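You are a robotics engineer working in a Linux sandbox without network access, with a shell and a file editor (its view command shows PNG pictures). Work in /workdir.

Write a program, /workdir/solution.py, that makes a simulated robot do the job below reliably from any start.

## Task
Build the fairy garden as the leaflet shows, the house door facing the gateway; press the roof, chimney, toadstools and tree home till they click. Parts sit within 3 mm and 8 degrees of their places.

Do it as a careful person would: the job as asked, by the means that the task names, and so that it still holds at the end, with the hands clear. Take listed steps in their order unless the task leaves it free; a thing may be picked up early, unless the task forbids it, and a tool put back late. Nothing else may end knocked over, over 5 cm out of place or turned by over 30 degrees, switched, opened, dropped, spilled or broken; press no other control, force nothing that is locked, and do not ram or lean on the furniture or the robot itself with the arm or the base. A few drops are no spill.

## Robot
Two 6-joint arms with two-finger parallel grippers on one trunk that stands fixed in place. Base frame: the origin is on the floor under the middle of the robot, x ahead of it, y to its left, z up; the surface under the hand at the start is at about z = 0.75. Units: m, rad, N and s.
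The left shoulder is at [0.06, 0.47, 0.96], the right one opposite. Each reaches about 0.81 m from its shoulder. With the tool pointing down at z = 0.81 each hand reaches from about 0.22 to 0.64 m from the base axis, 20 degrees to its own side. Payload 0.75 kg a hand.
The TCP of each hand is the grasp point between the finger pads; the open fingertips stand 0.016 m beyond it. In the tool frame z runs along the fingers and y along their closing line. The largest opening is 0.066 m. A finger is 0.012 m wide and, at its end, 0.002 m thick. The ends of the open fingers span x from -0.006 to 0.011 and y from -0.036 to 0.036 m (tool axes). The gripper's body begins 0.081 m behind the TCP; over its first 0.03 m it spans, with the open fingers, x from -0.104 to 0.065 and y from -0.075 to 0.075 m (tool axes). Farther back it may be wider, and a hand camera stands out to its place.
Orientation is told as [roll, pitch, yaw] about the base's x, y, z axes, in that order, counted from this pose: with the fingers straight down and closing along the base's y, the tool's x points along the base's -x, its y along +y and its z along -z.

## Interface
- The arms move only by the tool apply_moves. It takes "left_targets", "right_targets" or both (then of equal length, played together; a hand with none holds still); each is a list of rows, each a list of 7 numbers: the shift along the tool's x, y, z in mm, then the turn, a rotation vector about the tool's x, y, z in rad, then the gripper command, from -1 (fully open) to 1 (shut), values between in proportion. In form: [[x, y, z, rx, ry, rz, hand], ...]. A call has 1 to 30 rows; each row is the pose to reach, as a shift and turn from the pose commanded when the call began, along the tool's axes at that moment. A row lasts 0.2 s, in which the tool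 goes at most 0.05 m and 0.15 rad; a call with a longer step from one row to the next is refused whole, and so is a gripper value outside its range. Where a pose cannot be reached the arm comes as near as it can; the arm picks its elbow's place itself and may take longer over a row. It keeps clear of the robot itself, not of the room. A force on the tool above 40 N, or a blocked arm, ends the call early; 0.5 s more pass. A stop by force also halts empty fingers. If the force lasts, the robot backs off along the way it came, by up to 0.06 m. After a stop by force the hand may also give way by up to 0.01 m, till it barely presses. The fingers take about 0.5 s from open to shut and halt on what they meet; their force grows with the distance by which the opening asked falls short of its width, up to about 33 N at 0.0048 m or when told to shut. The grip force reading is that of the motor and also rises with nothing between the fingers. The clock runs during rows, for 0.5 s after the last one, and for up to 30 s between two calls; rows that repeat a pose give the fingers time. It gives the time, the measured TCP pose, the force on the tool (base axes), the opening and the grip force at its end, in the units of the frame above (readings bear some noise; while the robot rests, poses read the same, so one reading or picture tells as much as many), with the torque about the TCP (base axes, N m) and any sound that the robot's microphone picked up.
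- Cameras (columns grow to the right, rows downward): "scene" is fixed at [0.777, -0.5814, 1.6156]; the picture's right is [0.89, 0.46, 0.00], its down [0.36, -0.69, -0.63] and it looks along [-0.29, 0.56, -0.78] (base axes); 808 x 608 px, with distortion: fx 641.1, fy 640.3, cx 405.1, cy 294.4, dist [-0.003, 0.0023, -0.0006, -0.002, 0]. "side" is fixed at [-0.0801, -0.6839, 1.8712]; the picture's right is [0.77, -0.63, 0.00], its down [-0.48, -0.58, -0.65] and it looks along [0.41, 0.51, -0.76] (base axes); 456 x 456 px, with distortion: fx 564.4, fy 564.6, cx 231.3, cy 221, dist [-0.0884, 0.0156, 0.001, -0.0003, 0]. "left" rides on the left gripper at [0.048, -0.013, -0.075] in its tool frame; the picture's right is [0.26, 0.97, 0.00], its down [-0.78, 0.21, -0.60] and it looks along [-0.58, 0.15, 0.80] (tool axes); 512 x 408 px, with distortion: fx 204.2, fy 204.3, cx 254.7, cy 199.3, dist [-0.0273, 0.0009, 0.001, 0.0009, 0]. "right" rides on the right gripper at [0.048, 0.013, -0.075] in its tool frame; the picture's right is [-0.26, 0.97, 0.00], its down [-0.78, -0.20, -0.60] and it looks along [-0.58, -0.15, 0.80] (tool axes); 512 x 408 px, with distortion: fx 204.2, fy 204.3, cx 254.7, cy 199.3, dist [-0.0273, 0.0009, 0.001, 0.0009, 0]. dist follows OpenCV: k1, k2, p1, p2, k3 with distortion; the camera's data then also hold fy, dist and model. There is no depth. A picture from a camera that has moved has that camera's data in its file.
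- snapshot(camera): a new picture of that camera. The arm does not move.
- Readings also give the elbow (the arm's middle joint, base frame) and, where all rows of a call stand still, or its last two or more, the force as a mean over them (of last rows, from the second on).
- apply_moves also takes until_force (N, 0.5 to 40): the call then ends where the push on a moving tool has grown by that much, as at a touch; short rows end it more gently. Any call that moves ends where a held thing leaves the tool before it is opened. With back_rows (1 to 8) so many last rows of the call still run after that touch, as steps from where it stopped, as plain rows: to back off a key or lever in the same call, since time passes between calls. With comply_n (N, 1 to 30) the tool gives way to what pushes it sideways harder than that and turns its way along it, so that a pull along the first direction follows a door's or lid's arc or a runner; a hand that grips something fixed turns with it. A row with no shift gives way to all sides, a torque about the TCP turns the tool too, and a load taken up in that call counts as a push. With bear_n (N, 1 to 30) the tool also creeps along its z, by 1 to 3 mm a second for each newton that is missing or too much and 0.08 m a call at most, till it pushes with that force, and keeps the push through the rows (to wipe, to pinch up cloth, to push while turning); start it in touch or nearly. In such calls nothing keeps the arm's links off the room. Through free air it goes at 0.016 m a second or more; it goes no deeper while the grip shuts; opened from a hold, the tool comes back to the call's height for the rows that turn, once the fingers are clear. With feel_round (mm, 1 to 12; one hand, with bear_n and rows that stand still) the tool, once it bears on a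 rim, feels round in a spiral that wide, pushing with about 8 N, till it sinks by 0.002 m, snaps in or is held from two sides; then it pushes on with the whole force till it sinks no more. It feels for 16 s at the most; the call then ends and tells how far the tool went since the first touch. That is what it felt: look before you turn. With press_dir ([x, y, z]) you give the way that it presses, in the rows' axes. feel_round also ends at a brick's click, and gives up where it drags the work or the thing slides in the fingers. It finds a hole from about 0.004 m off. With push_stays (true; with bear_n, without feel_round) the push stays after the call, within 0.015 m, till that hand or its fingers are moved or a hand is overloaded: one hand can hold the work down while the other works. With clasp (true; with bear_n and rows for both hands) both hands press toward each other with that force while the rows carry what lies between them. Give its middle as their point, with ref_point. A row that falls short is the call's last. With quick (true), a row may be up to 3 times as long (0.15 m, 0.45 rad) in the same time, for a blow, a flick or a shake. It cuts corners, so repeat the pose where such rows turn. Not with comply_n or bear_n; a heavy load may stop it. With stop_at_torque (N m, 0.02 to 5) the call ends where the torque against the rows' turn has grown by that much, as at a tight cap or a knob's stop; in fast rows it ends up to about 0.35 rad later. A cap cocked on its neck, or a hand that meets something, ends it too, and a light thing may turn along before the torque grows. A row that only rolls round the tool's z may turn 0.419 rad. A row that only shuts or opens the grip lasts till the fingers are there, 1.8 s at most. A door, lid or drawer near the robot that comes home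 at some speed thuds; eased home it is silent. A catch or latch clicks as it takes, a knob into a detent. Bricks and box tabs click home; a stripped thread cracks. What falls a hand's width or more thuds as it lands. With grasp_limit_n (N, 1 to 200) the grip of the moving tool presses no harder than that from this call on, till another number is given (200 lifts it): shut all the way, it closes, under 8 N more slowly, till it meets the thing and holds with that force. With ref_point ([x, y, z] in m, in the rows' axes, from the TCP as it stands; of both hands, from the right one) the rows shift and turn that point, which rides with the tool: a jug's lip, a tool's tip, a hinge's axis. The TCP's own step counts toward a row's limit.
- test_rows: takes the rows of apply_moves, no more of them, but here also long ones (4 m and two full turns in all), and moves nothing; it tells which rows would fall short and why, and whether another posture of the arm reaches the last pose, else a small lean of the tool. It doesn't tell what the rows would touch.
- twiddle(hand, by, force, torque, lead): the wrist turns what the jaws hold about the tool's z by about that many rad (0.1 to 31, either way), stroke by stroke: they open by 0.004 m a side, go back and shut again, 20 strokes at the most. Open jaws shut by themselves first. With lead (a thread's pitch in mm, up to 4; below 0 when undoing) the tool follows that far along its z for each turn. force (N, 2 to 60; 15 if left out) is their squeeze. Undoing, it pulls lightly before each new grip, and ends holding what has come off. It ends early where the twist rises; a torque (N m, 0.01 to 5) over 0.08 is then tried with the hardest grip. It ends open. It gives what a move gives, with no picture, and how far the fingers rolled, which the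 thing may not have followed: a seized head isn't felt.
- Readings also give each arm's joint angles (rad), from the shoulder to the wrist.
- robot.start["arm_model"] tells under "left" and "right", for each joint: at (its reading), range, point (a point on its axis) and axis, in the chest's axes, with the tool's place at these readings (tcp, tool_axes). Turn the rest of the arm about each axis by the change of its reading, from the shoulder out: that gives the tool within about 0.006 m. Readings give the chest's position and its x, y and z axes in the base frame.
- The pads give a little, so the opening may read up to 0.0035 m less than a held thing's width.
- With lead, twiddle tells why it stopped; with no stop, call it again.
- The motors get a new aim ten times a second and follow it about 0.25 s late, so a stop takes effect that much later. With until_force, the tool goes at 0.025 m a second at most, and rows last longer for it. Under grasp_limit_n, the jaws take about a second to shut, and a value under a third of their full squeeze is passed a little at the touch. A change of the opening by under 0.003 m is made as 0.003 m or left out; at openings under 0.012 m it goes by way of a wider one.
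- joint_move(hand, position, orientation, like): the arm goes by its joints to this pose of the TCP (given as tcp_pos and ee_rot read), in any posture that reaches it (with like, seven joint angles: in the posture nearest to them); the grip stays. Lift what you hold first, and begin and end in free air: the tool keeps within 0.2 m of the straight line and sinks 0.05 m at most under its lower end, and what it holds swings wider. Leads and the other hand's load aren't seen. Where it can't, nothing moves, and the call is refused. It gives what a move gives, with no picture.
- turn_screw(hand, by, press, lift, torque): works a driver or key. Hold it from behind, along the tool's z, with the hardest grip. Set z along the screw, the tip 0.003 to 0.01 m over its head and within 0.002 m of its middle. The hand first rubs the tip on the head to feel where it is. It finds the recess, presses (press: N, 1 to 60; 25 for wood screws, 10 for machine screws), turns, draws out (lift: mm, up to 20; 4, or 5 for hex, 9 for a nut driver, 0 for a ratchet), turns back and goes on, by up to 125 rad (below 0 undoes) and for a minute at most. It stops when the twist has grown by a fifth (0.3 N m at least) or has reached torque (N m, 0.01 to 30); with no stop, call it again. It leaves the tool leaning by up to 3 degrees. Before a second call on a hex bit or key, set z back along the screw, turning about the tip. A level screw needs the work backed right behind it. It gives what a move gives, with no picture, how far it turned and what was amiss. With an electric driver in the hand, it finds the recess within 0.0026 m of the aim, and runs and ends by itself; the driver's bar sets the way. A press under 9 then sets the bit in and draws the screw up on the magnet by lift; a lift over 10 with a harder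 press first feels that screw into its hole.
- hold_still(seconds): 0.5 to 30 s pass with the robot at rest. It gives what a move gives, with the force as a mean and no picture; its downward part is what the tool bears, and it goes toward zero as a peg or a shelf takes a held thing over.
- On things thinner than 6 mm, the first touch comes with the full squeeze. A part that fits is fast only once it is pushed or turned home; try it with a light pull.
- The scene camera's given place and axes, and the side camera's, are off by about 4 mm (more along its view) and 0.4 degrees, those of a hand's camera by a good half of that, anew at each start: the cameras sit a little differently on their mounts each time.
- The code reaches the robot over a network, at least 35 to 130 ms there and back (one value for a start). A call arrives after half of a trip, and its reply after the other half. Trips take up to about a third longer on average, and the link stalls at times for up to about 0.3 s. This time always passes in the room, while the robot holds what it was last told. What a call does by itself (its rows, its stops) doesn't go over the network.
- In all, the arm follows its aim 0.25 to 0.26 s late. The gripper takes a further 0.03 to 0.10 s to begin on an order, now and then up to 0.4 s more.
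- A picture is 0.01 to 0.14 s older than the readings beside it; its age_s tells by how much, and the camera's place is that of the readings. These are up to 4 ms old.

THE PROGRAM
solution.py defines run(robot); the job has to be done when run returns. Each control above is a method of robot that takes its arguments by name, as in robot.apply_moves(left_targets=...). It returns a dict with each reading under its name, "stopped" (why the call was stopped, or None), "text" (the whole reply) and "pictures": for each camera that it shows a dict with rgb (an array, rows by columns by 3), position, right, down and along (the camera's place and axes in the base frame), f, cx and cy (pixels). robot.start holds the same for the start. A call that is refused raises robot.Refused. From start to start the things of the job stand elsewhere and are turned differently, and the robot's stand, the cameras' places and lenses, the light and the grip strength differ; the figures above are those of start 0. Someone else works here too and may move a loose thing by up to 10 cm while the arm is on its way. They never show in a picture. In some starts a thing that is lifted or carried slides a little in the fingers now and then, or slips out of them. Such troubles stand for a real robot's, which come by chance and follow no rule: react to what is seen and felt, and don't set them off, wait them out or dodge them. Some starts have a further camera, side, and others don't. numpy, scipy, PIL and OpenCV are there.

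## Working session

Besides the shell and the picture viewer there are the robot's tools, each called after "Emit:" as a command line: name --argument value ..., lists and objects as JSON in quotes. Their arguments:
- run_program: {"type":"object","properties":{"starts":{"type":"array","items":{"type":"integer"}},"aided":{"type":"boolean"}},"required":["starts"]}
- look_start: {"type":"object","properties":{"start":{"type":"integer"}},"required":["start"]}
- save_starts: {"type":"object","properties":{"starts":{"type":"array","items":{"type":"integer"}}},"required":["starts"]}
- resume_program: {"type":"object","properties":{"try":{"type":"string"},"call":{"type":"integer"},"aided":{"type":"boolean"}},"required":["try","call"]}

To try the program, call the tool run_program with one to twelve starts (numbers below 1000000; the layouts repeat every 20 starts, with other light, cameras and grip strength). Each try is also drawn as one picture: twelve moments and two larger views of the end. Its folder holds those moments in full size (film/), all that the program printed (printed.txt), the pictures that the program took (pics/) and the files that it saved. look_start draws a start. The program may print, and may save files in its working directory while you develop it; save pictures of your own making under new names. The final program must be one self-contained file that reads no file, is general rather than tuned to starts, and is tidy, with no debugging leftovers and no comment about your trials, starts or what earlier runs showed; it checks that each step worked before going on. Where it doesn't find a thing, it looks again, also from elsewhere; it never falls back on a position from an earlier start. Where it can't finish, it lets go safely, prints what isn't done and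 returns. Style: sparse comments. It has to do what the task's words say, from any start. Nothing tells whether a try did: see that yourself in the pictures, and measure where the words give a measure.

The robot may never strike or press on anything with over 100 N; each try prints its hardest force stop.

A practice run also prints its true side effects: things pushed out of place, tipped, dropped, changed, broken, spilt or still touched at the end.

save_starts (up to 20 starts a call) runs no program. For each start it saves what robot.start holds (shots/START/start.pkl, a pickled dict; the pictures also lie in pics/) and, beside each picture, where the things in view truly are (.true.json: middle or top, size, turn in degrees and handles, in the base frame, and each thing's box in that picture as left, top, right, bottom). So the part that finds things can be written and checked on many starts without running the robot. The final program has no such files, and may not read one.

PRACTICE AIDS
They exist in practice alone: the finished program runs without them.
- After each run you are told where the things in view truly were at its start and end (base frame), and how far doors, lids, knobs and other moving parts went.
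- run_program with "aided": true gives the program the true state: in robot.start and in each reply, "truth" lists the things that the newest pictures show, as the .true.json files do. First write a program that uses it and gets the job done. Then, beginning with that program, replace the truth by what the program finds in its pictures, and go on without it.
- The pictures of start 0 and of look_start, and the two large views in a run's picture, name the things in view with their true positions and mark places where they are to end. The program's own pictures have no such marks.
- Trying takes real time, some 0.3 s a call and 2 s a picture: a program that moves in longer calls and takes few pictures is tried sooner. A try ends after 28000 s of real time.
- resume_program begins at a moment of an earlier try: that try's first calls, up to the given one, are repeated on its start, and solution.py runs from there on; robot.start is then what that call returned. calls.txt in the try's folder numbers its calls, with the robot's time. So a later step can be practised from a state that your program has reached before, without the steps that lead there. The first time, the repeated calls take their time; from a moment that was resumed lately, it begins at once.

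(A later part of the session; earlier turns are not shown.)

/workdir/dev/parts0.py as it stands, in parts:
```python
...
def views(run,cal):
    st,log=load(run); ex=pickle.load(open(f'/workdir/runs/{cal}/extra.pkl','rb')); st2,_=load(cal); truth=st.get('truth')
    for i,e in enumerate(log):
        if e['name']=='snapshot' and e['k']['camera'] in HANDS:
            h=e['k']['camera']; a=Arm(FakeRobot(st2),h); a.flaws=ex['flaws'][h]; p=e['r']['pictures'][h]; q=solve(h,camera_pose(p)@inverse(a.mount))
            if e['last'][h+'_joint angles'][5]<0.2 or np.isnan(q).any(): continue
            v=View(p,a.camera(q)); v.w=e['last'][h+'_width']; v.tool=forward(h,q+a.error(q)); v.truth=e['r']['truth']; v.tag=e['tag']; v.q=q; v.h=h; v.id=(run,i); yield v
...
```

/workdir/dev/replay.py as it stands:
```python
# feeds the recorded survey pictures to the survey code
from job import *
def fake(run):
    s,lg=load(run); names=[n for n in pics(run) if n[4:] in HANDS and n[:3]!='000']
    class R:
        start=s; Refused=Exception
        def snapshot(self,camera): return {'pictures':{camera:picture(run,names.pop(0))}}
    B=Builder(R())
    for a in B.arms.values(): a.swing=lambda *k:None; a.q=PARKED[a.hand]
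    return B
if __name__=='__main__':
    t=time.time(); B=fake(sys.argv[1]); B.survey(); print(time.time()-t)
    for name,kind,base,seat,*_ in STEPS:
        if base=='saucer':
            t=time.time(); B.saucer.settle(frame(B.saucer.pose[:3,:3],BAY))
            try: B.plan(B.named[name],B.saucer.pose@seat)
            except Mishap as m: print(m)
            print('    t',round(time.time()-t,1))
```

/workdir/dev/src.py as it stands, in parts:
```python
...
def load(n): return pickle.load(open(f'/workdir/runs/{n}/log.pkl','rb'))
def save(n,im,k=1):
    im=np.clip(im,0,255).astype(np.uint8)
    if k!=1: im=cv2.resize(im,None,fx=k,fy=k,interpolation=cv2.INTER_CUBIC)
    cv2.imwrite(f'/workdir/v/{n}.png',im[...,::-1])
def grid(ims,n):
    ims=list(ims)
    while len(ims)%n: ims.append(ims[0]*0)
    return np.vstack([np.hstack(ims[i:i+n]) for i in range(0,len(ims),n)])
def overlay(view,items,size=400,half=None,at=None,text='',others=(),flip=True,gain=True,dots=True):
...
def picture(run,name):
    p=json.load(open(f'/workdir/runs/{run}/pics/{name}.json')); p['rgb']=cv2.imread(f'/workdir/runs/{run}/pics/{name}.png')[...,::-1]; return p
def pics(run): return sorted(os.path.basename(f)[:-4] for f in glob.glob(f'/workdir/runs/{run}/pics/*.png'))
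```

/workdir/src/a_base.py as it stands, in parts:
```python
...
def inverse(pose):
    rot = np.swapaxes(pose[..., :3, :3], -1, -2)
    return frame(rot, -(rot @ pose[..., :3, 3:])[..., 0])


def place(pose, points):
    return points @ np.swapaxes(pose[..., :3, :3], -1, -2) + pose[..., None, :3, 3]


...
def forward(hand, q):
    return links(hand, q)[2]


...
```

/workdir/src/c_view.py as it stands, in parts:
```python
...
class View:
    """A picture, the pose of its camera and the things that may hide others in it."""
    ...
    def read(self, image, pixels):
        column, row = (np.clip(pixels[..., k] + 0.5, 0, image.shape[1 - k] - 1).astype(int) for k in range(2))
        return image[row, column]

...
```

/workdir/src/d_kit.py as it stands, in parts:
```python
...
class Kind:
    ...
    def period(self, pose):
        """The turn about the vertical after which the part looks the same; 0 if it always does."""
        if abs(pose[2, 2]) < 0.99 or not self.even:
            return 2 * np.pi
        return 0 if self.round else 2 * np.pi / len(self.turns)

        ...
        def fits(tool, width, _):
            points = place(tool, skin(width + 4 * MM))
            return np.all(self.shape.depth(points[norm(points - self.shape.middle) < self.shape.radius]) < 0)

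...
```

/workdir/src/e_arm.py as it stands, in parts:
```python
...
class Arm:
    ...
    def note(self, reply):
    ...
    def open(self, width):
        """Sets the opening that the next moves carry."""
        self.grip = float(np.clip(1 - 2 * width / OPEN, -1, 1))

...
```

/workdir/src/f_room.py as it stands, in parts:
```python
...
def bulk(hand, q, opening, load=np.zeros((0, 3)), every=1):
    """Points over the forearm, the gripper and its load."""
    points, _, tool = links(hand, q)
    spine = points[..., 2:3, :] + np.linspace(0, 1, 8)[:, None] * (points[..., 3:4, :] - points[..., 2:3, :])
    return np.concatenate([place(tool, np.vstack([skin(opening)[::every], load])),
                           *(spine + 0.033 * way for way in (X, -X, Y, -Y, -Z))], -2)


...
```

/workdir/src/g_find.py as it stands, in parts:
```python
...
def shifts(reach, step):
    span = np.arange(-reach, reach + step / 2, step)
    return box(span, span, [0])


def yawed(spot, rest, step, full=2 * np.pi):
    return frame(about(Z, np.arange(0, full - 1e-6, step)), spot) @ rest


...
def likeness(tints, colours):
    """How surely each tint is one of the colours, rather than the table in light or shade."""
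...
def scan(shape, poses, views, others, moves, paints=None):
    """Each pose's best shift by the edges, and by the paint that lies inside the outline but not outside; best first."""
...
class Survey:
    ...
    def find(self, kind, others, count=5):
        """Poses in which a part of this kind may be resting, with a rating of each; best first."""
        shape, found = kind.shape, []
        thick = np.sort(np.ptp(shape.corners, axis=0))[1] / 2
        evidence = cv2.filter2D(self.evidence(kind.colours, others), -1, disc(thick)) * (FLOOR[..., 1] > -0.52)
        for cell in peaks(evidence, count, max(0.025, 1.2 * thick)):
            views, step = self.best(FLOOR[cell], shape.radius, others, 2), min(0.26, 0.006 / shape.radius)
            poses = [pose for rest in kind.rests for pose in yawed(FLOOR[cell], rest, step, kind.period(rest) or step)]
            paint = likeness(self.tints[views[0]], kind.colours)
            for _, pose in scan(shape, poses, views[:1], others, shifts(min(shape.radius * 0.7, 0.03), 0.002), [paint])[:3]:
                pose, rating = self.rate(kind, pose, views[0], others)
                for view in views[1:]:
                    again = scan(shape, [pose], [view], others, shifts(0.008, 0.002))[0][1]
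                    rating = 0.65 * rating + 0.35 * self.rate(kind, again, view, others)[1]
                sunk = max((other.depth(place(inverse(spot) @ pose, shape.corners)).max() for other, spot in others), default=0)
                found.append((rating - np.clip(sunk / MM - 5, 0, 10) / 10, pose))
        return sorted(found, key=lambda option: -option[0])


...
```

```bash
cd /workdir && cat > dev/ed.py <<'E'
def sub(f,a,b,n=1):
    f='/workdir/src/'+[g for g in __import__('os').listdir('/workdir/src') if g[0]==f][0] if len(f)==1 else f
    s=open(f).read(); assert s.count(a)==n,(f,a,s.count(a)); open(f,'w').write(s.replace(a,b))
E
cd dev && python - <<'E'
from ed import *
sub('g','''            poses = [pose for rest in kind.rests for pose in yawed(FLOOR[cell], rest, step, kind.period(rest) or step)]
            paint = likeness(self.tints[views[0]], kind.colours)
            for _, pose in scan(shape, poses, views[:1], others, shifts(min(shape.radius * 0.7, 0.03), 0.002), [paint])[:3]:
''','''            paints, moves = [likeness(self.tints[views[0]], kind.colours)], shifts(min(shape.radius * 0.7, 0.03), 0.002)
            scans = [scan(shape, yawed(FLOOR[cell], rest, step, kind.period(rest) or step), views[:1], others, moves, paints)
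                     for rest in kind.rests]
            for _, pose in scans[0][:3] + [options[0] for options in scans[1:]]:
''')
sub('g','''                found.append((rating - np.clip(sunk / MM - 5, 0, 10) / 10, pose))''','''                upset = abs(pose[2, 2] - kind.rests[0][2, 2]) > 0.5
                found.append((rating - np.clip(sunk / MM - 5, 0, 10) / 10 - 0.2 * upset, pose))''')
E
export OMP_NUM_THREADS=1 OPENBLAS_NUM_THREADS=1 && python replay.py 014_start40 | head -15
```

```text
 rack 0.64 leaflet 0.52
 found roof 1.87 [423.9 -239.3 750.4] 0.12
 found red cap 1.82 [355.0 -66.8 749.8] 0.16
 found square stone 1.31 [547.4 -178.5 760.1] 88.06
 found three-sided stone 1.38 [508.2 -161.8 749.9] 1.46
 found flower pot 1.64 [704.8 -285.5 749.7] 1.76
 found tree 1.40 [665.0 221.9 755.3] 79.90
 found house 1.30 [502.0 -404.6 747.6] 0.41
 found round stone 1.62 [431.5 -342.8 749.4] 2.09
 found block 1.59 [631.6 -161.5 751.2] 1.43
 found orange cap 0.75 [267.7 -270.0 750.0] 0.26
 found chimney 1.31 [349.4 390.8 755.3] 84.44
 found tall stalk 1.20 [640.6 217.0 757.7] 90.19
 found short stalk 1.10 [605.0 401.3 757.2] 90.31
22.324291706085205Traceback (most recent call last):
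  File "/workdir/dev/replay.py", line 16, in <module>
    try: B.plan(B.named[name],B.saucer.pose@seat)
         ~~~~~~^^^^^^^^^^^^^^^^^^^^^^^^^^^^^^^^^^
  File "/workdir/src/j_build.py", line 49, in plan
    log("direct", part.name, move.hand, move.cost, *(f"{hand} {taking[hand].min():.1f} {leaving[hand].min():.1f}" for hand in HANDS))  # dev
    ~~~^^^^^^^^^^^^^^^^^^^^^^^^^^^^^^^^^^^^^^^^^^^^^^^^^^^^^^^^^^^^^^^^^^^^^^^^^^^^^^^^^^^^^^^^^^^^^^^^^^^^^^^^^^^^^^^^^^^^^^^^^^^^^^
  File "/workdir/dev/job.py", line 9, in log
    print(f"{R.base+len(R.log):4d} p{G['n']:<3d}" if R else '',*map(fmt,a),file=G['f'] or sys.stdout,flush=True)
    ~~~~~^^^^^^^^^^^^^^^^^^^^^^^^^^^^^^^^^^^^^^^^^^^^^^^^^^^^^^^^^^^^^^^^^^^^^^^^^^^^^^^^^^^^^^^^^^^^^^^^^^^^^^^
BrokenPipeError: [Errno 32] Broken pipe
Exception ignored on flushing sys.stdout:
BrokenPipeError: [Errno 32] Broken pipe
```

Emit:
run_program --starts '[60,61]' --aided true

```text
start 60: the program ran to its end; ended at 86 s after 40 calls; force stops 0; side effects: none; picture: runs/016_start60/film.png
truly, at the start (base frame, m): garden saucer middle [0.539, 0.013, 0.767], turned -94.0 degrees; pot house middle [0.506, -0.404, 0.777], turned -88.0 degrees; round stepping stone middle [0.436, -0.342, 0.758], turned 97.0 degrees; square stepping stone middle [0.556, -0.168, 0.758], turned -123.0 degrees; three-sided stepping stone middle [0.507, -0.161, 0.758], turned 79.0 degrees; little flower pot middle [0.708, -0.285, 0.769], turned 154.0 degrees; fence panel middle [0.422, 0.335, 0.78], turned -93.0 degrees; fence panel middle [0.467, 0.333, 0.78], turned -93.0 degrees; fence panel middle [0.512, 0.331, 0.78], turned -93.0 degrees; garden gateway middle [0.557, 0.329, 0.798], turned -93.0 degrees; house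 roof middle [0.426, -0.239, 0.768], turned 21.0 degrees; chimney middle [0.354, 0.378, 0.756], turned 162.0 degrees; tall stalk middle [0.626, 0.196, 0.757], turned 53.0 degrees; red toadstool cap middle [0.358, -0.066, 0.76], turned -125.0 degrees; short stalk middle [0.628, 0.397, 0.757], turned -4.0 degrees; orange toadstool cap middle [0.268, -0.263, 0.759], turned -140.0 degrees
truly, at the end (base frame, m): garden saucer middle [0.539, 0.013, 0.767], turned -94.0 degrees; pot house middle [0.506, -0.404, 0.777], turned -88.0 degrees; round stepping stone middle [0.436, -0.342, 0.758], turned 97.0 degrees; square stepping stone middle [0.556, -0.168, 0.758], turned -123.0 degrees; three-sided stepping stone middle [0.507, -0.161, 0.758], turned 79.0 degrees; little flower pot middle [0.708, -0.285, 0.769], turned 154.0 degrees; fence panel middle [0.422, 0.335, 0.78], turned -93.0 degrees; fence panel middle [0.467, 0.333, 0.78], turned -93.0 degrees; fence panel middle [0.512, 0.331, 0.78], turned -93.0 degrees; garden gateway middle [0.557, 0.329, 0.798], turned -93.0 degrees; house roof middle [0.426, -0.239, 0.768], turned 21.0 degrees; chimney middle [0.354, 0.378, 0.756], turned 162.0 degrees; tall stalk middle [0.626, 0.196, 0.757], turned 53.0 degrees; red toadstool cap middle [0.356, 0.008, 0.76], turned -131.0 degrees; short stalk middle [0.628, 0.397, 0.757], turned -4.0 degrees; orange toadstool cap middle [0.268, -0.263, 0.759], turned -140.0 degrees
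n begin
    self.fetch_saucer()
    ~~~~~~~~~~~~~~~~~^^
  File "/workdir/src/j_build.py", line 148, in fetch_saucer
    self.pick(part, move)
    ~~~~~~~~~^^^^^^^^^^^^
  File "/workdir/src/j_build.py", line 99, in pick
    raise Mishap(f"the {part.name} has moved")
src.Mishap: the red cap has moved

start 61: the program ran to its end; ended at 829 s after 514 calls; force stops 0; side effects: none; picture: runs/016_start61/film.png
truly, at the start (base frame, m): garden saucer middle [0.366, 0.008, 0.767], turned 179.0 degrees; pot house middle [0.617, -0.259, 0.777], turned 76.0 degrees; round stepping stone middle [0.518, -0.163, 0.758], turned -68.0 degrees; square stepping stone middle [0.344, 0.173, 0.758], turned -131.0 degrees; three-sided stepping stone middle [0.325, -0.312, 0.758], turned -96.0 degrees; little flower pot middle [0.742, -0.253, 0.769], turned -139.0 degrees; fence panel middle [0.452, 0.365, 0.78], turned -92.0 degrees; fence panel middle [0.497, 0.363, 0.78], turned -92.0 degrees; fence panel middle [0.542, 0.362, 0.78], turned -92.0 degrees; garden gateway middle [0.587, 0.36, 0.798], turned -92.0 degrees; house roof middle [0.579, -0.055, 0.773], turned 65.0 degrees; chimney middle [0.506, 0.451, 0.756], turned 57.0 degrees; tall stalk middle [0.663, 0.282, 0.757], turned -15.0 degrees; red toadstool cap middle [0.414, -0.182, 0.76], turned 136.0 degrees; short stalk middle [0.371, 0.38, 0.757], turned -162.0 degrees; orange toadstool cap middle [0.656, -0.396, 0.759], turned 147.0 degrees
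truly, at the end (base frame, m): garden saucer middle [0.365, 0.008, 0.767], turned 179.0 degrees; pot house middle [0.617, -0.259, 0.777], turned 76.0 degrees; round stepping stone middle [0.39, 0.005, 0.779], turned -98.0 degrees; square stepping stone middle [0.389, 0.041, 0.779], turned 178.0 degrees; three-sided stepping stone middle [0.367, 0.071, 0.779], turned 179.0 degrees; little flower pot middle [0.742, -0.253, 0.769], turned -139.0 degrees; fence panel middle [0.3, 0.084, 0.79], turned -139.0 degrees; fence panel middle [0.268, 0.033, 0.79], turned -104.0 degrees; fence panel middle [0.538, 0.362, 0.78], turned -91.0 degrees; garden gateway middle [0.583, 0.361, 0.798], turned -91.0 degrees; house roof middle [0.579, -0.055, 0.773], turned 65.0 degrees; chimney middle [0.506, 0.451, 0.756], turned 57.0 degrees; tall stalk middle [0.663, 0.282, 0.757], turned -15.0 degrees; red toadstool cap middle [0.414, -0.182, 0.76], turned 136.0 degrees; short stalk middle [0.371, 0.38, 0.757], turned -162.0 degrees; orange toadstool cap middle [0.656, -0.396, 0.759], turned 147.0 degrees
^^^^^^^^^^^^^^^^^^^^^^^^^^^^^^^
  File "/workdir/src/e_arm.py", line 87, in follow
    self.send(poses[k:k + 30])
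    ~~~~~~~~~^^^^^^^^^^^^^^^^^
  File "/workdir/src/e_arm.py", line 65, in send
    raise Mishap(str(refusal)) from refusal
src.Mishap: row 1 steps farther than a row can; nothing moved
```

```bash
cd /workdir/runs && sed -n '15,22p' 016_start60/dev.txt | cut -c1-200; cut -c1-170 016_start61/dev.txt | head -150
```

```text
  36 p16  bay [535.8 14.3 750.0] [360.0 20.0 750.0] 4.53 ['red cap']
  38 p17  study red cap [((1.46), 49), ((1.25), 44), ((0.44), 55), ((0.06), 48)]
  38 p17  direct red cap left 0.01 left 0.0 0.0 right 0.0 0.0
  38 p17    via right 0.02 0.00 [540.0 -270.0 750.0] False
  40 p18  CRASH Traceback (most recent call last):
  File "/workdir/dev/job.py", line 53, in main
    body(B)
    ~~~~^^^
  36 p16  rack 0.66 leaflet 0.16
  36 p16  found roof 1.69 [569.4 -56.4 751.0] 21.92
  36 p16  found red cap 1.84 [407.5 -182.5 750.3] 0.29
  36 p16  found square stone 1.61 [339.7 173.7 750.1] 1.69
  36 p16  found three-sided stone 1.40 [313.3 -311.3 749.6] 0.72
  36 p16  found flower pot 1.49 [732.6 -255.0 749.6] 1.08
  36 p16  found tree 0.86 [576.6 241.1 755.9] 80.50
  36 p16  found house 0.58 [764.3 142.1 749.1] 0.47
  36 p16  found round stone 1.46 [511.6 -162.4 749.5] 0.71
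  36 p16  found block 1.44 [546.5 -76.1 751.2] 1.59
  36 p16  found orange cap 1.54 [649.0 -397.6 749.9] 0.13
  36 p16  found chimney 1.40 [494.2 462.7 755.1] 83.77
  36 p16  found tall stalk 0.86 [346.2 374.0 757.2] 89.95
  36 p16  found short stalk 0.85 [670.6 305.9 757.4] 89.94
  36 p16  bay [361.2 8.0 750.0] [361.2 8.0 750.0] 0.18 []
  58 p26  ===== round stone clock 117.20 cpu 28
  60 p27  study round stone [((1.36), 3), ((0.77), 239), ((0.73), 5), ((0.72), 237), ((0.44), 236)]
  60 p27  direct round stone right 0.19 left inf 0.1 right 0.0 0.1
  69 p28  pick round stone right tilt 5.88 shift [-0.6 0.3 -0.2] off [1.1 1.4 1.9 -2.5 6.3 2.3] width 23.00 24.00
  74 p30    in hand 0.78 [-2.2 -1.1 0.6 10.3 -5.0 -0.9]
  78 p32    in hand 0.80 [1.4 1.0 0.8 0.6 4.8 -0.2]
  78 p32    at [0.5 0.1 12.4 15.7 -4.3 -2.9] | true-est [1.4 0.6 0.1] yaw 82 tilt 2 z 33.0
  79 p32    in [-1.2 -0.5 5.0 13.4 8.7 -2.9] [-1.3 -1.8 0.5]
  80 p32    in [-0.4 0.1 1.3 14.9 5.4 -2.0] [-2.6 -2.2 6.2]
  81 p32    press 5 [-0.3 0.1 1.4 14.8 3.5 -0.0] [1.8 4.5 10.4] None
  84 p34    in hand 0.80 [-1.1 -0.9 -0.4 2.2 -19.0 -0.6]
  84 p34    seated [0.7 0.8 2.2 28.4 -6.8 -1.6] | true-est [0.6 0.2 0.3] yaw 82 tilt 2 z 23.0
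  88 p36    in hand 0.79 [0.1 0.2 0.2 3.1 13.3 -0.3]
  88 p36    at [-1.1 1.2 13.6 -6.6 11.9 3.1] | true-est [-0.1 -0.2 -0.1] yaw 82 tilt 2 z 34.0
  89 p36    at [0.4 1.9 11.6 -5.3 5.6 4.4] | true-est [0.4 0.5 0.9] yaw 82 tilt 2 z 33.0
  90 p36    at [0.8 -1.2 11.5 -18.8 4.2 -5.5] | true-est [-0.2 0.6 0.0] yaw 82 tilt 2 z 32.0
  91 p36    at [-0.3 -0.0 10.0 -15.4 9.3 -3.1] | true-est [-0.2 0.6 0.5] yaw 82 tilt 3 z 31.0
  92 p36    in [-0.2 0.3 3.8 -17.0 10.3 -0.0] [-5.0 -5.9 0.0]
  93 p36    in [0.4 0.5 1.2 -14.7 3.8 3.7] [0.2 0.9 10.2]
  94 p36    press 5 [0.3 0.4 1.0 -15.8 1.3 7.7] [-0.6 -0.6 8.6] None
  97 p38    in hand 0.81 [0.1 0.0 -0.3 0.4 -8.5 -0.7]
  97 p38    seated [0.2 -0.0 1.2 -11.0 -5.9 8.1] | true-est [0.1 0.6 0.3] yaw 82 tilt 2 z 22.0
 102 p40    left 0.75 [0.4 0.1 -0.5 2.0 -29.6 0.0] | true-est [-0.0 -0.4 -0.5] yaw 83 tilt 0 z 21.0
 102 p40  ===== square stone clock 166.10 cpu 29
 105 p41  study square stone [((1.45), 2), ((1.45), 2), ((1.44), 2), ((0.91), 2), ((0.41), 377)]
 105 p41  direct square stone left 0.02 left 0.0 0.0 right 32.8 0.1
 113 p42  pick square stone left tilt 0.67 shift [-0.4 -0.6 1.0] off [-1.3 -0.7 -0.4 1.2 -3.0 -0.6] width 20.90 22.00
 118 p44    in hand 0.82 [-0.2 -0.5 -0.7 3.8 -4.5 18.1]
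 122 p46    in hand 0.84 [-0.0 0.2 -0.8 1.6 -5.8 0.2]
 122 p46    at [0.7 -0.3 13.8 -19.0 -10.6 -5.9] | true-est [-0.7 -0.6 -0.3] yaw 0 tilt 1 z 34.0
 123 p46    at [0.7 -0.8 11.7 -21.8 -13.9 4.7] | true-est [-0.9 -0.1 -0.2] yaw 1 tilt 2 z 32.0
 124 p46    at [0.2 -0.2 10.8 -4.1 -3.3 3.0] | true-est [-0.2 -0.5 -0.3] yaw 0 tilt 0 z 32.0
 125 p46    in [0.2 -0.2 5.8 1.9 1.3 3.2] [-2.6 4.0 0.6]
 126 p46    in [0.5 -0.6 2.9 5.5 2.5 2.5] [-6.7 9.8 6.5]
 127 p46    press 5 [0.5 -0.7 3.0 8.5 4.3 2.0] [-5.8 6.9 7.2] None
 130 p48    in hand 0.82 [0.8 -0.0 -1.7 -0.4 44.1 -2.6]
 130 p48    seated [-0.4 1.5 5.6 57.4 7.2 4.8] | true-est [-0.8 0.6 -2.1] yaw 0 tilt 1 z 25.0
 134 p50    in hand 0.85 [-0.7 -0.0 1.3 -0.3 -30.7 -0.8]
 134 p50    at [-0.8 -1.8 10.4 -24.7 7.4 0.5] | true-est [-0.1 0.0 -0.9] yaw 0 tilt 2 z 30.0
 135 p50    at [-0.1 2.1 10.9 -9.4 4.7 -0.3] | true-est [-0.5 -0.2 -0.4] yaw 0 tilt 1 z 31.0
 136 p50    at [-0.4 -0.8 10.2 -24.6 5.1 0.3] | true-est [-0.8 0.0 -0.7] yaw 0 tilt 2 z 30.0
 137 p50    at [-0.2 0.4 10.4 -22.6 5.1 -0.3] | true-est [-0.6 0.2 -0.9] yaw 0 tilt 2 z 30.0
 138 p50    in [2.8 1.1 9.2 -13.8 -14.6 3.5] [-2.8 3.0 3.7]
 139 p50    in [3.2 0.8 9.1 -12.7 -19.5 -0.1] [-3.4 4.9 9.5]
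 140 p50    press 5 [3.0 0.8 9.2 -14.1 -20.5 -0.2] [-0.4 0.4 7.5] None
 143 p52    in hand 0.85 [0.3 0.2 0.1 5.8 -8.9 2.2]
 143 p52    seated [3.7 -0.0 9.3 -24.3 -22.3 -5.3] | true-est [-0.9 -0.2 -0.8] yaw 0 tilt 2 z 29.0
 147 p54    in hand 0.83 [-0.4 0.2 0.2 1.7 -6.1 -1.1]
 147 p54    at [-0.3 -0.8 14.8 -8.1 4.5 9.0] | true-est [-0.6 -0.2 -0.3] yaw 1 tilt 1 z 36.0
 148 p54    at [1.2 -0.4 12.6 -1.3 0.7 2.6] | true-est [-0.2 -0.7 -0.1] yaw 0 tilt 1 z 33.0
 149 p54    at [1.3 -0.0 11.8 4.7 -5.1 -4.6] | true-est [-0.1 -0.4 -0.3] yaw 0 tilt 1 z 33.0
 150 p54    at [-0.9 -0.3 9.6 5.7 5.7 -0.1] | true-est [-0.2 -0.7 -0.1] yaw 0 tilt 0 z 30.0
 152 p54    in [0.3 -0.1 4.9 8.5 1.3 -0.4] [-3.7 4.1 0.7]
 153 p54    in [0.6 -0.8 2.9 9.5 -1.8 -0.3] [-7.3 8.6 6.1]
 154 p54    press 5 [0.6 -0.9 2.9 9.5 -1.8 -0.3] [-2.6 4.2 9.9] None
 157 p56    in hand 0.78 [1.9 0.3 -0.4 2.6 -72.8 -11.1]
 157 p56    seated [0.5 -0.5 3.2 -59.2 -1.1 7.5] | true-est [0.0 0.7 -0.6] yaw 0 tilt 1 z 23.0
 162 p58    left 0.81 [0.9 -0.9 -0.9 -46.6 -45.4 0.7] | true-est [-0.4 0.6 -0.5] yaw -1 tilt 0 z 21.0
 162 p58  ===== three-sided stone clock 229.60 cpu 32
 165 p59  study three-sided stone [((1.25), 2), ((1.25), 2), ((0.8), 5), ((0.79), 5), ((0.67), 5)]
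 165 p59  direct three-sided stone right 1.07 left inf 0.0 right 0.1 0.7
 173 p60  pick three-sided stone right tilt 25.31 shift [0.1 3.3 8.8] off [-0.4 0.1 -0.7 -0.8 -2.0 -3.1] width 23.40 24.60
 178 p62    in hand 0.76 [-3.6 -1.0 -1.6 6.3 -125.6 5.4]
 182 p64    in hand 0.84 [2.6 2.3 -4.7 2.3 5.3 4.0]
 182 p64    at [-0.1 -0.4 14.9 1.4 15.6 1.2] | true-est [3.7 5.7 1.6] yaw -1 tilt 5 z 36.0
 183 p64    in [0.5 -0.2 5.8 3.1 15.3 0.9] [-2.1 -2.1 0.4]
 184 p64    in [1.0 0.3 5.7 8.9 18.7 -1.3] [-6.1 -8.6 6.6]
 185 p64    press 5 [0.8 0.2 5.5 10.4 20.9 1.2] [-3.1 -4.2 8.2] None
 188 p66    in hand 0.86 [1.0 0.2 -1.1 -4.0 -9.8 0.2]
 188 p66    seated [1.0 0.5 6.8 2.5 13.7 5.3] | true-est [3.7 6.6 -0.2] yaw -1 tilt 5 z 26.0
 192 p68    in hand 0.86 [0.1 0.2 0.3 0.9 -2.4 -1.0]
 192 p68    at [1.0 -0.2 13.0 -4.4 -6.7 3.8] | true-est [3.6 5.9 0.4] yaw -1 tilt 5 z 33.0
 193 p68    at [-0.6 2.7 14.7 7.6 1.6 -0.7] | true-est [4.0 5.6 -0.3] yaw -1 tilt 5 z 34.0
 194 p68    at [0.2 0.0 11.5 -5.0 -4.9 -1.7] | true-est [3.8 6.1 0.0] yaw -1 tilt 5 z 31.0
 195 p68    in [1.0 0.6 6.4 3.5 -10.0 -9.9] [5.2 5.2 -1.6]
 196 p68    in [1.1 0.9 6.0 17.4 -15.5 -12.4] [3.8 3.3 2.4]
 197 p68    press 5 [1.1 0.7 6.0 17.7 -18.4 -12.4] [4.5 5.4 2.8] None
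 200 p70    in hand 0.88 [0.2 -0.4 -0.8 -2.2 7.0 -5.1]
 200 p70    seated [0.6 0.6 6.9 25.4 -17.6 -6.9] | true-est [4.1 6.4 0.5] yaw -2 tilt 6 z 27.0
 204 p72    in hand 0.87 [-0.3 -0.0 1.1 -0.5 -8.2 0.9]
 204 p72    at [1.0 0.4 14.9 -3.1 -7.2 1.4] | true-est [3.6 5.5 0.6] yaw -1 tilt 5 z 35.0
 205 p72    at [0.5 2.2 14.7 4.3 -0.4 -3.9] | true-est [4.1 6.2 -0.2] yaw -1 tilt 5 z 34.0
 206 p72    at [0.3 0.8 11.7 -2.2 -2.5 1.6] | true-est [3.9 5.9 0.8] yaw -1 tilt 5 z 32.0
 207 p72    at [0.3 -1.1 9.9 -11.1 -4.1 4.7] | true-est [3.9 6.1 0.6] yaw -1 tilt 4 z 30.0
 209 p72    in [0.8 1.8 7.3 0.2 -2.1 -2.5] [-1.7 -3.8 1.8]
 210 p72    in [2.8 1.1 6.6 0.3 -5.4 -3.0] [-2.8 -6.5 7.8]
 211 p72    press 5 [2.7 1.2 6.2 -1.4 -8.2 -0.5] [0.4 -2.2 9.3] None
 214 p74    in hand 0.85 [-0.3 -0.2 0.5 -6.2 24.6 -0.8]
 214 p74    seated [2.2 1.3 5.6 22.4 0.1 2.2] | true-est [3.8 6.2 0.8] yaw -1 tilt 5 z 26.0
 219 p76    left 0.87 [-0.6 0.6 -1.3 -5.8 33.7 5.6] | true-est [2.7 5.0 -0.5] yaw 0 tilt 0 z 21.0
 219 p76  ===== house clock 291.80 cpu 34
 222 p77     # left hand out of reach, approached as far as the arm can row 9 (row 9: the arm would meet the other arm; short by 0.007 m and 0.017 rad)
 253 p92  found roof 1.36 [571.4 -59.2 751.5] 16.00
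 253 p92  found red cap 1.83 [408.7 -184.0 749.9] 0.13
 253 p92  found flower pot 1.51 [737.1 -255.2 749.7] 1.27
 253 p92  found tree 0.96 [573.9 237.1 755.2] 80.18
 253 p92  found house 1.25 [611.0 -261.2 748.5] 0.85
 253 p92  found block 1.46 [547.2 -76.7 750.8] 1.05
 253 p92  found orange cap 1.49 [649.9 -398.5 749.9] 0.06
 253 p92  found chimney 1.40 [493.8 459.7 755.0] 83.89
 253 p92  found tall stalk 0.85 [735.2 108.3 757.8] 90.13
 253 p92  found short stalk 1.38 [349.6 372.2 757.3] 89.90
 255 p93  study house [((1.46), 4), ((1.45), 4), ((1.45), 4), ((1.45), 4), ((1.4), 4)]
 256 p94  door 0 3.06 3.06
 259 p95  door 340 7.70 6.68
 262 p96  door 340 10.74 10.05
 265 p97  door 340 15.62 14.54
 265 p97  MISHAP the door isn't to be seen
 275 p98  study house [((1.46), 1), ((1.43), 1), ((1.41), 1), ((1.41), 1), ((1.39), 1)]
 278 p99  door 100 2.41 1.87
 281 p100 door 20 6.69 5.85
 284 p101 door 20 9.52 8.23
 287 p102 door 10 14.45 10.85
 287 p102 direct house right 242.45 left inf 0.1 right 242.4 0.0
 287 p102   via right 242.45 242.45 [384.7 -52.2 771.0] True
 287 p102 MISHAP the house can't be gripped
 295 p102 ===== tall stalk clock 464.10 cpu 57
 297 p103 study tall stalk [((0.75), 58), ((0.74), 33), ((0.66), 51), ((0.55), 9), ((-0.26), 50)]
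 299 p104 study tall stalk [((0.79), 33), ((0.72), 51), ((0.69), 33), ((0.37), 16), ((0.35), 15)]
 301 p105 study tall stalk [((0.76), 32), ((0.72), 55), ((0.66), 52), ((0.25), 15), ((-0.05), 23)]
 301 p105 MISHAP the tall stalk isn't where it was
 343 p121 found roof 1.39 [571.2 -58.9 751.3] 15.88
 343 p121 found red cap 1.82 [408.7 -183.8 750.1] 0.24
 343 p121 found flower pot 1.49 [737.2 -255.2 749.8] 1.38
 343 p121 found tree 0.90 [574.8 236.7 755.2] 80.50
 343 p121 found house 1.26 [611.4 -261.1 748.5] 0.75
 343 p121 found block 1.49 [547.6 -76.5 751.0] 1.16
 343 p121 found orange cap 1.49 [650.2 -398.4 750.0] 0.12
 343 p121 found chimney 1.39 [493.6 459.5 755.1] 84.07
 343 p121 found tall stalk 0.75 [813.8 123.6 758.1] 90.10
 343 p121 found short stalk 1.38 [349.8 372.5 757.4] 90.03
 345 p122 study tall stalk [((0.71), 53), ((0.7), 25), ((0.63), 18), ((0.58), 1), ((0.2), 54)]
 347 p123 study tall stalk [((0.72), 36), ((0.71), 26), ((0.69), 53), ((0.64), 6), ((0.29), 54)]
 349 p124 study tall stalk [((0.75), 38), ((0.7), 1), ((0.68), 33), ((0.31), 52), ((-0.22), 74)]
 349 p124 MISHAP the tall stalk isn't where it was
```

```bash
cd /workdir/runs && cut -c1-170 016_start61/dev.txt | tail -n +151 | grep -v found | head -70
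cd ../dev && cat > fv.py <<'E'
# sheet of logged fits: fv.py run first last [names]
from src import *
run,a,b=sys.argv[1],int(sys.argv[2]),int(sys.argv[3]); only=sys.argv[4].split(',') if len(sys.argv)>4 and sys.argv[4] else None; size=int(sys.argv[5]) if len(sys.argv)>5 else 250
SH={'saucer':SAUCER,'rack':RACK,'block':BLOCK.shape,'leaflet':LEAFLET,**{n:k.shape for n,k,*_ in STEPS}}
names=[n for n in pics(run) if n[:3]!='000']; ims=[]
for name,views,start,pose,score,count,sur in pickle.load(open(f'/workdir/runs/{run}/fits.pkl','rb')):
    for n,P in views:
        if a<=n<=b and (name in only if only else name!='saucer'):
            ims.append(overlay(View(picture(run,names[n-1]),P),[(SH[name],pose)],size,text=f'p{n} {name[:9]} {score:.2f} n{count} s{sur:.1f}'))
print(len(ims)); save('a',grid(ims[:30],min(len(ims),1500//size)))
E
python fv.py 016_start61 59 76 "three-sided stone"
```

```text
 357 p124 ===== short stalk clock 572.40 cpu 77
 359 p125 study short stalk [((1.13), 434), ((1.05), 447), ((1.05), 449), ((1.05), 447), ((1.02), 446)]
 359 p125 direct short stalk left inf left inf 0.0 right inf 0.0
 359 p125   via left inf inf [278.6 -23.8 771.5] True
 359 p125 MISHAP the short stalk can't be gripped
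 369 p126 study short stalk [((0.72), 34), ((0.63), 36), ((0.63), 41), ((0.61), 33), ((0.4), 42)]
 371 p127 study short stalk [((0.79), 40), ((0.78), 33), ((0.75), 28), ((0.6), 35), ((0.46), 14)]
 373 p128 study short stalk [((0.66), 81), ((0.64), 81), ((0.59), 31), ((0.58), 98), ((0.55), 16)]
 373 p128 MISHAP the short stalk isn't where it was
 381 p128 ===== flower pot clock 608.40 cpu 81
 383 p129 study flower pot [((1.71), 1), ((1.67), 0), ((1.22), 1), ((1.19), 15), ((1.06), 21)]
 383 p129 direct flower pot right 262.10 left inf 0.0 right 261.5 0.0
 383 p129   via right 262.10 262.10 [316.9 34.3 771.0] True
 383 p129 MISHAP the flower pot can't be gripped
 393 p130 study flower pot [((1.74), 1), ((1.69), 3), ((1.22), 14), ((1.21), 16), ((1.19), 2)]
 393 p130 direct flower pot right 262.21 left inf 0.0 right 261.5 0.0
 393 p130   via right 262.21 262.21 [316.9 34.3 771.0] True
 393 p130 MISHAP the flower pot can't be gripped
 401 p130 ===== tree clock 641.20 cpu 83
 403 p131 study tree [((0.62), 3), ((0.59), 2), ((0.59), 2), ((0.58), 2), ((0.57), 2)]
 405 p132 study tree [((0.85), 2), ((0.83), 1), ((0.82), 1), ((0.81), 1), ((0.8), 1)]
 407 p133 study tree [((0.37), 4), ((0.3), 9), ((0.3), 55), ((0.26), 24), ((0.18), 46)]
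 407 p133 MISHAP the tree isn't where it was
 451 p150 study tree [((0.44), 7), ((0.44), 81), ((0.39), 81), ((0.38), 16), ((0.38), 56)]
 453 p151 study tree [((0.43), 81), ((0.36), 9), ((0.33), 26), ((0.29), 56), ((0.14), 25)]
 456 p152 study tree [((0.68), 20), ((0.59), 18), ((0.56), 6), ((0.55), 7), ((0.5), 8)]
 456 p152 MISHAP the tree isn't where it was
 464 p152 ===== fence 1 clock 763.30 cpu 109
 464 p152 direct fence 1 left 0.03 left 0.0 0.0 right inf 0.1
 472 p153 pick fence 1 left tilt 0.47 shift [0.5 1.5 -2.6] off [1.3 -0.6 0.7 4.2 4.9 -2.9] width 4.20 5.60
 477 p155   in hand 0.76 [-0.9 -0.5 2.0 2.2 9.7 0.1]
 481 p157   in hand 0.74 [0.3 0.4 -1.1 2.5 3.0 2.1]
 481 p157   at [1.4 -1.4 11.8 -4.0 1.7 5.7] | true-est [-0.9 -0.1 -0.4] yaw 42 tilt 1 z 33.0
 482 p157   at [1.5 -1.5 11.0 -7.1 -0.2 6.1] | true-est [-0.7 -0.2 -0.6] yaw 42 tilt 1 z 33.0
 483 p157   at [0.3 0.2 9.3 -3.7 2.3 2.9] | true-est [-0.9 0.5 -1.0] yaw 42 tilt 1 z 31.0
 484 p157   in [-0.0 0.6 4.9 -2.1 4.7 -6.0] [-0.4 0.2 0.9]
 485 p157   in [0.2 0.5 0.5 -3.1 4.1 -5.2] [-0.5 0.2 7.2]
 486 p157   press 5 [0.2 0.4 0.1 -6.0 2.6 -5.4] [-0.8 -1.9 10.6] None
 489 p159   in hand 0.74 [0.1 0.2 -1.4 7.5 -7.2 5.4]
 489 p159   seated [-0.2 0.1 0.9 -6.8 13.9 -17.0] | true-est [-1.2 0.4 -1.6] yaw 42 tilt 0 z 22.0
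 494 p161   left 0.75 [0.5 -0.7 1.4 -29.8 -1.2 0.1] | true-est [-1.3 0.2 -0.6] yaw 42 tilt 0 z 22.0
 494 p161 ===== fence 2 clock 797.60 cpu 110
 494 p161 direct fence 2 left 0.03 left 0.0 0.0 right inf 0.0
 503 p162 pick fence 2 left tilt 0.55 shift [1.3 1.1 -2.5] off [1.1 -2.6 1.7 12.1 4.8 -0.9] width 4.20 5.60
 506 p162    # right hand out of reach, approached as far as the arm can row 13 (row 13: the arm would meet the other arm; short by 0.022 m and 0.052 rad)
 508 p164 MISHAP the saucer isn't where it was
 509 p164    # left hand out of reach, approached as far as the arm can row 1 (row 1: the arm would meet the other arm; short by 0.008 m and 0.017 rad)
 511 p164    # left hand out of reach, approached as far as the arm can row 1 (row 1: the arm would meet the other arm; short by 0.028 m and 0.017 rad)
 513 p164 CRASH Traceback (most recent call last):
  File "/workdir/src/j_build.py", line 263, in build
    self.install(self.named[name], self.named[base], seat, depth * MM, clicks)
    ~~~~~~~~~~~~^^^^^^^^^^^^^^^^^^^^^^^^^^^^^^^^^^^^^^^^^^^^^^^^^^^^^^^^^^^^^^
  File "/workdir/src/j_build.py", line 237, in install
    return self.insert(part, base, inverse(base.pose) @ move.goal, depth, clicks)
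           ~~~~~~~~~~~^^^^^^^^^^^^^^^^^^^^^^^^^^^^^^^^^^^^^^^^^^^^^^^^^^^^^^^^^^^
  File "/workdir/src/j_build.py", line 200, in insert
    self.sight(part, base, cameras)
    ~~~~~~~~~~^^^^^^^^^^^^^^^^^^^^^
  File "/workdir/src/j_build.py", line 185, in sight
    arm, views = part.base, [self.locate(camera) for camera in cameras]
                             ~~~~~~~~~~~^^^^^^^^
  File "/workdir/src/i_scout.py", line 140, in locate
    raise Mishap("the saucer isn't where it was")
src.Mishap: the saucer isn't where it was

During handling of the above exception, another exception occurred:

Traceback (most recent call last):
  File "/workdir/src/e_arm.py", line 63, in send
    reply = self.robot.apply_moves(**{self.hand + "_targets": rows.tolist()}, **options)
18
```

View /workdir/v/a.png

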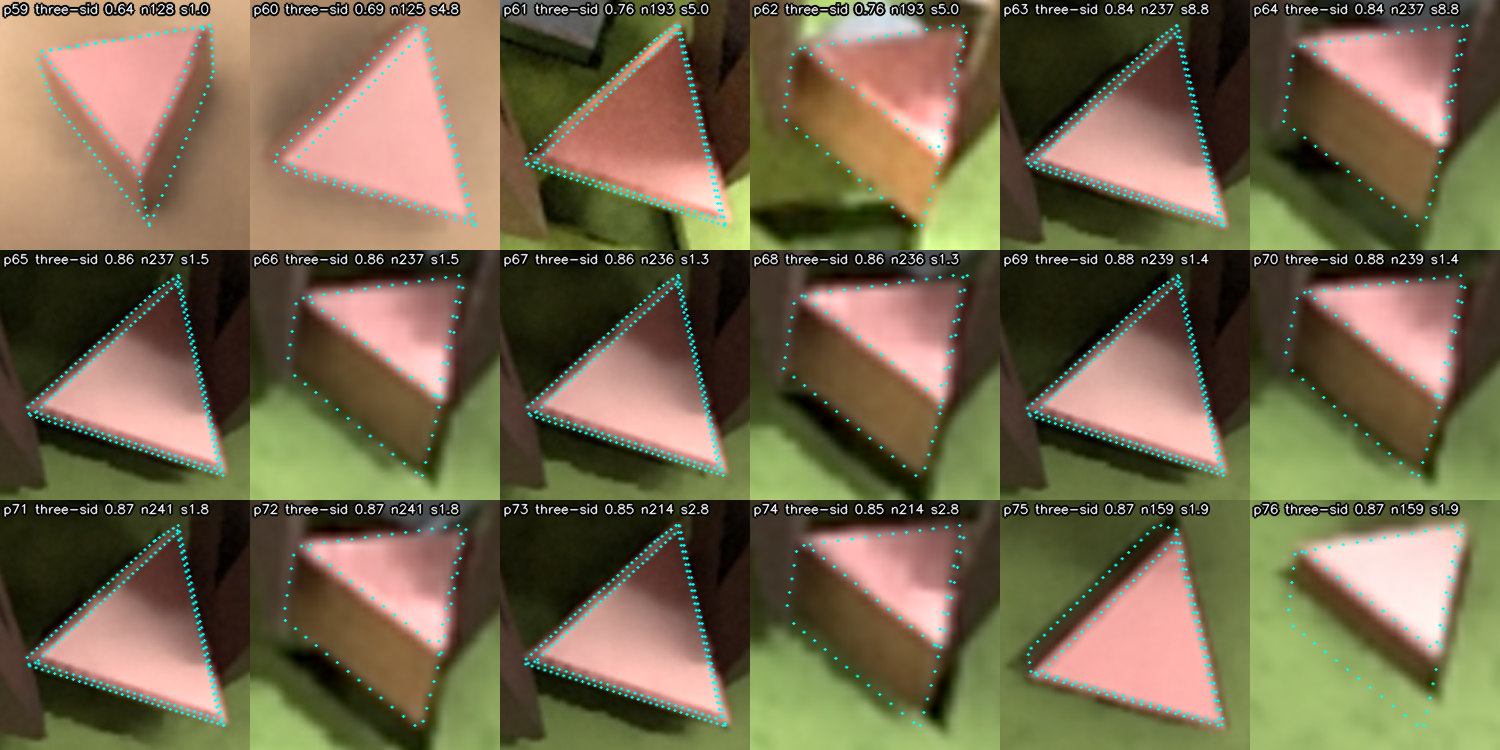

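```bash
cd /workdir/dev && export OMP_NUM_THREADS=1 OPENBLAS_NUM_THREADS=1 && python - <<'E'
from job import *
s,lg=load('016_start61')
class R: start=s
arms={h:Arm(R,h) for h in HANDS}
out=[]
for i,e in enumerate(lg):
    if 'left_tcp_pos' in e['r']:
        for a in arms.values(): a.note(e['r'])
        P=[bulk(h,a.q,a.width) for h,a in arms.items()]
        d,k=cKDTree(P[0]).query(P[1]); j=d.argmin()
        short='other arm' in e['r']['text']
        if d.min()<0.075 or short: out.append(f"{i+1}:{d.min()*1000:.0f}{'!' if short else ''}")
        if short: print(i+1,place(inverse(forward('left',arms['left'].q)),P[0][k[j]])*1000,place(inverse(forward('right',arms['right'].q)),P[1][j])*1000)
print(' '.join(out))
r='016_start61'
ims=[picture(r,n)['rgb'] for n in ('007_left','015_right','131_left','132_left','133_left')]+[picture('016_start60','017_right')['rgb']]
save('a',grid(ims,3))
E
```

```text
222 [[ -98.33  -28.   -140.  ]] [[  35.     35.   -197.83]]
506 [[ -63.   23. -138.]] [[ 8.5  34.95 15.  ]]
509 [[ -63.   23. -138.]] [[ 8.5  34.95 15.  ]]
511 [[ -63.   23. -138.]] [[ 8.5  34.95 15.  ]]
72:55 75:62 76:61 79:61 80:61 81:60 82:60 85:58 86:56 89:56 90:58 91:57 92:56 93:56 94:55 95:55 98:55 99:55 100:58 116:37 119:37 120:37 123:36 124:37 125:38 126:38 127:38 128:38 131:40 132:39 135:40 136:40 137:40 138:39 139:38 140:38 141:37 144:38 145:39 148:38 149:37 150:37 151:37 152:36 153:36 154:36 155:36 158:35 159:36 160:40 176:51 179:59 180:57 183:57 184:57 185:57 186:57 189:58 190:56 193:55 194:56 195:56 196:57 197:57 198:57 201:56 202:55 205:54 206:54 207:55 208:54 209:54 210:55 211:54 212:55 215:55 216:56 217:66 222:7! 475:45 478:41 479:40 482:40 483:40 484:37 485:35 486:35 487:35 490:34 491:34 492:58 506:4! 509:5! 510:5 511:5! 512:24 513:25Traceback (most recent call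 last):
  File "<stdin>", line 16, in <module>
  File "/workdir/dev/src.py", line 29, in picture
    p=json.load(open(f'/workdir/runs/{run}/pics/{name}.json')); p['rgb']=cv2.imread(f'/workdir/runs/{run}/pics/{name}.png')[...,::-1]; return p
                ~~~~^^^^^^^^^^^^^^^^^^^^^^^^^^^^^^^^^^^^^^^^^
FileNotFoundError: [Errno 2] No such file or directory: '/workdir/runs/016_start61/pics/007_left.json'
```

View /workdir/v/a.png

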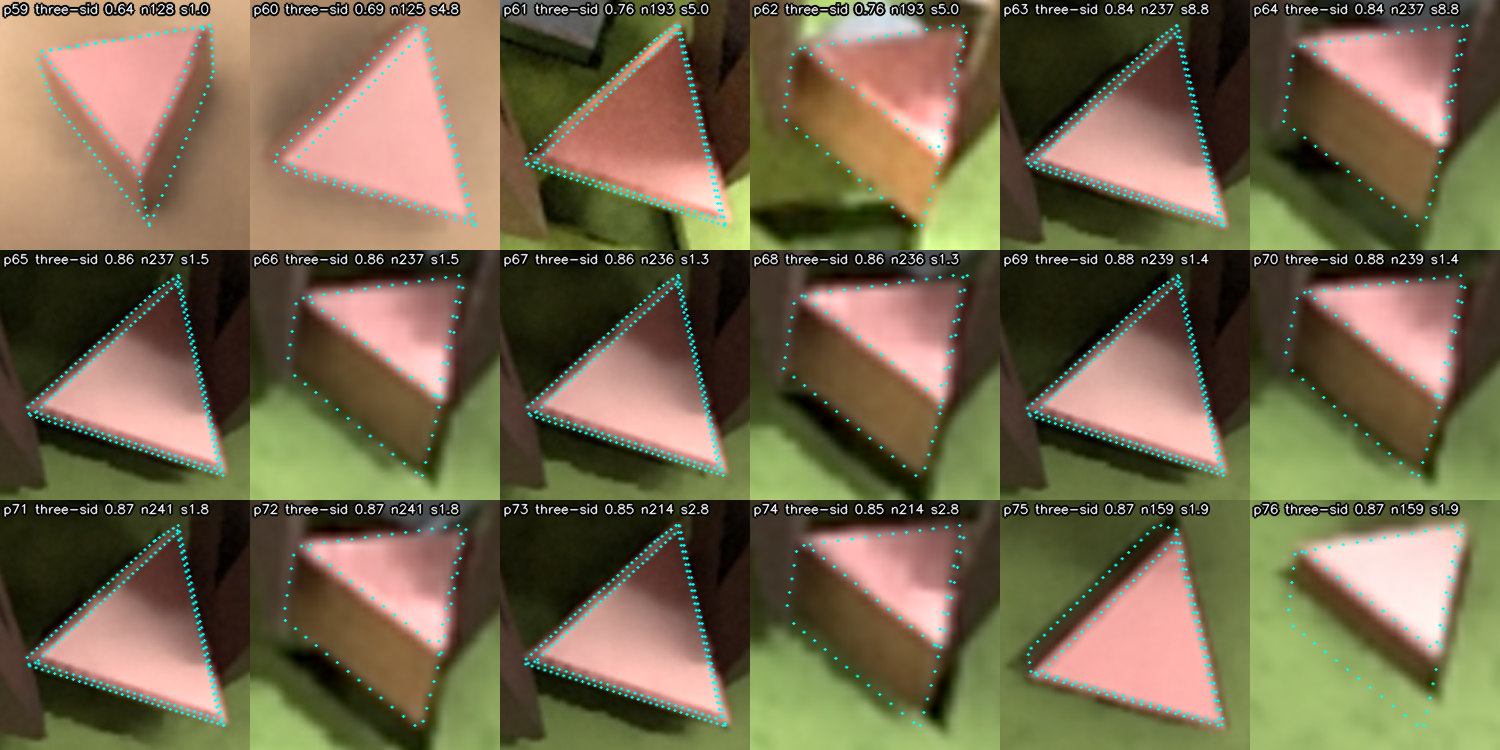

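```bash
cd /workdir/dev && cat >> src.py <<'E'
def shot(run,n): return picture(run,[k for k in pics(run) if k[:3]!='000'][n-1])
E
python - <<'E'
from src import *
r='016_start61'
ims=[shot(r,n)['rgb'] for n in (7,15,131,132,133)]+[shot('016_start60',17)['rgb']]
save('a',grid(ims,3))
E
```

```text
(no output)
```

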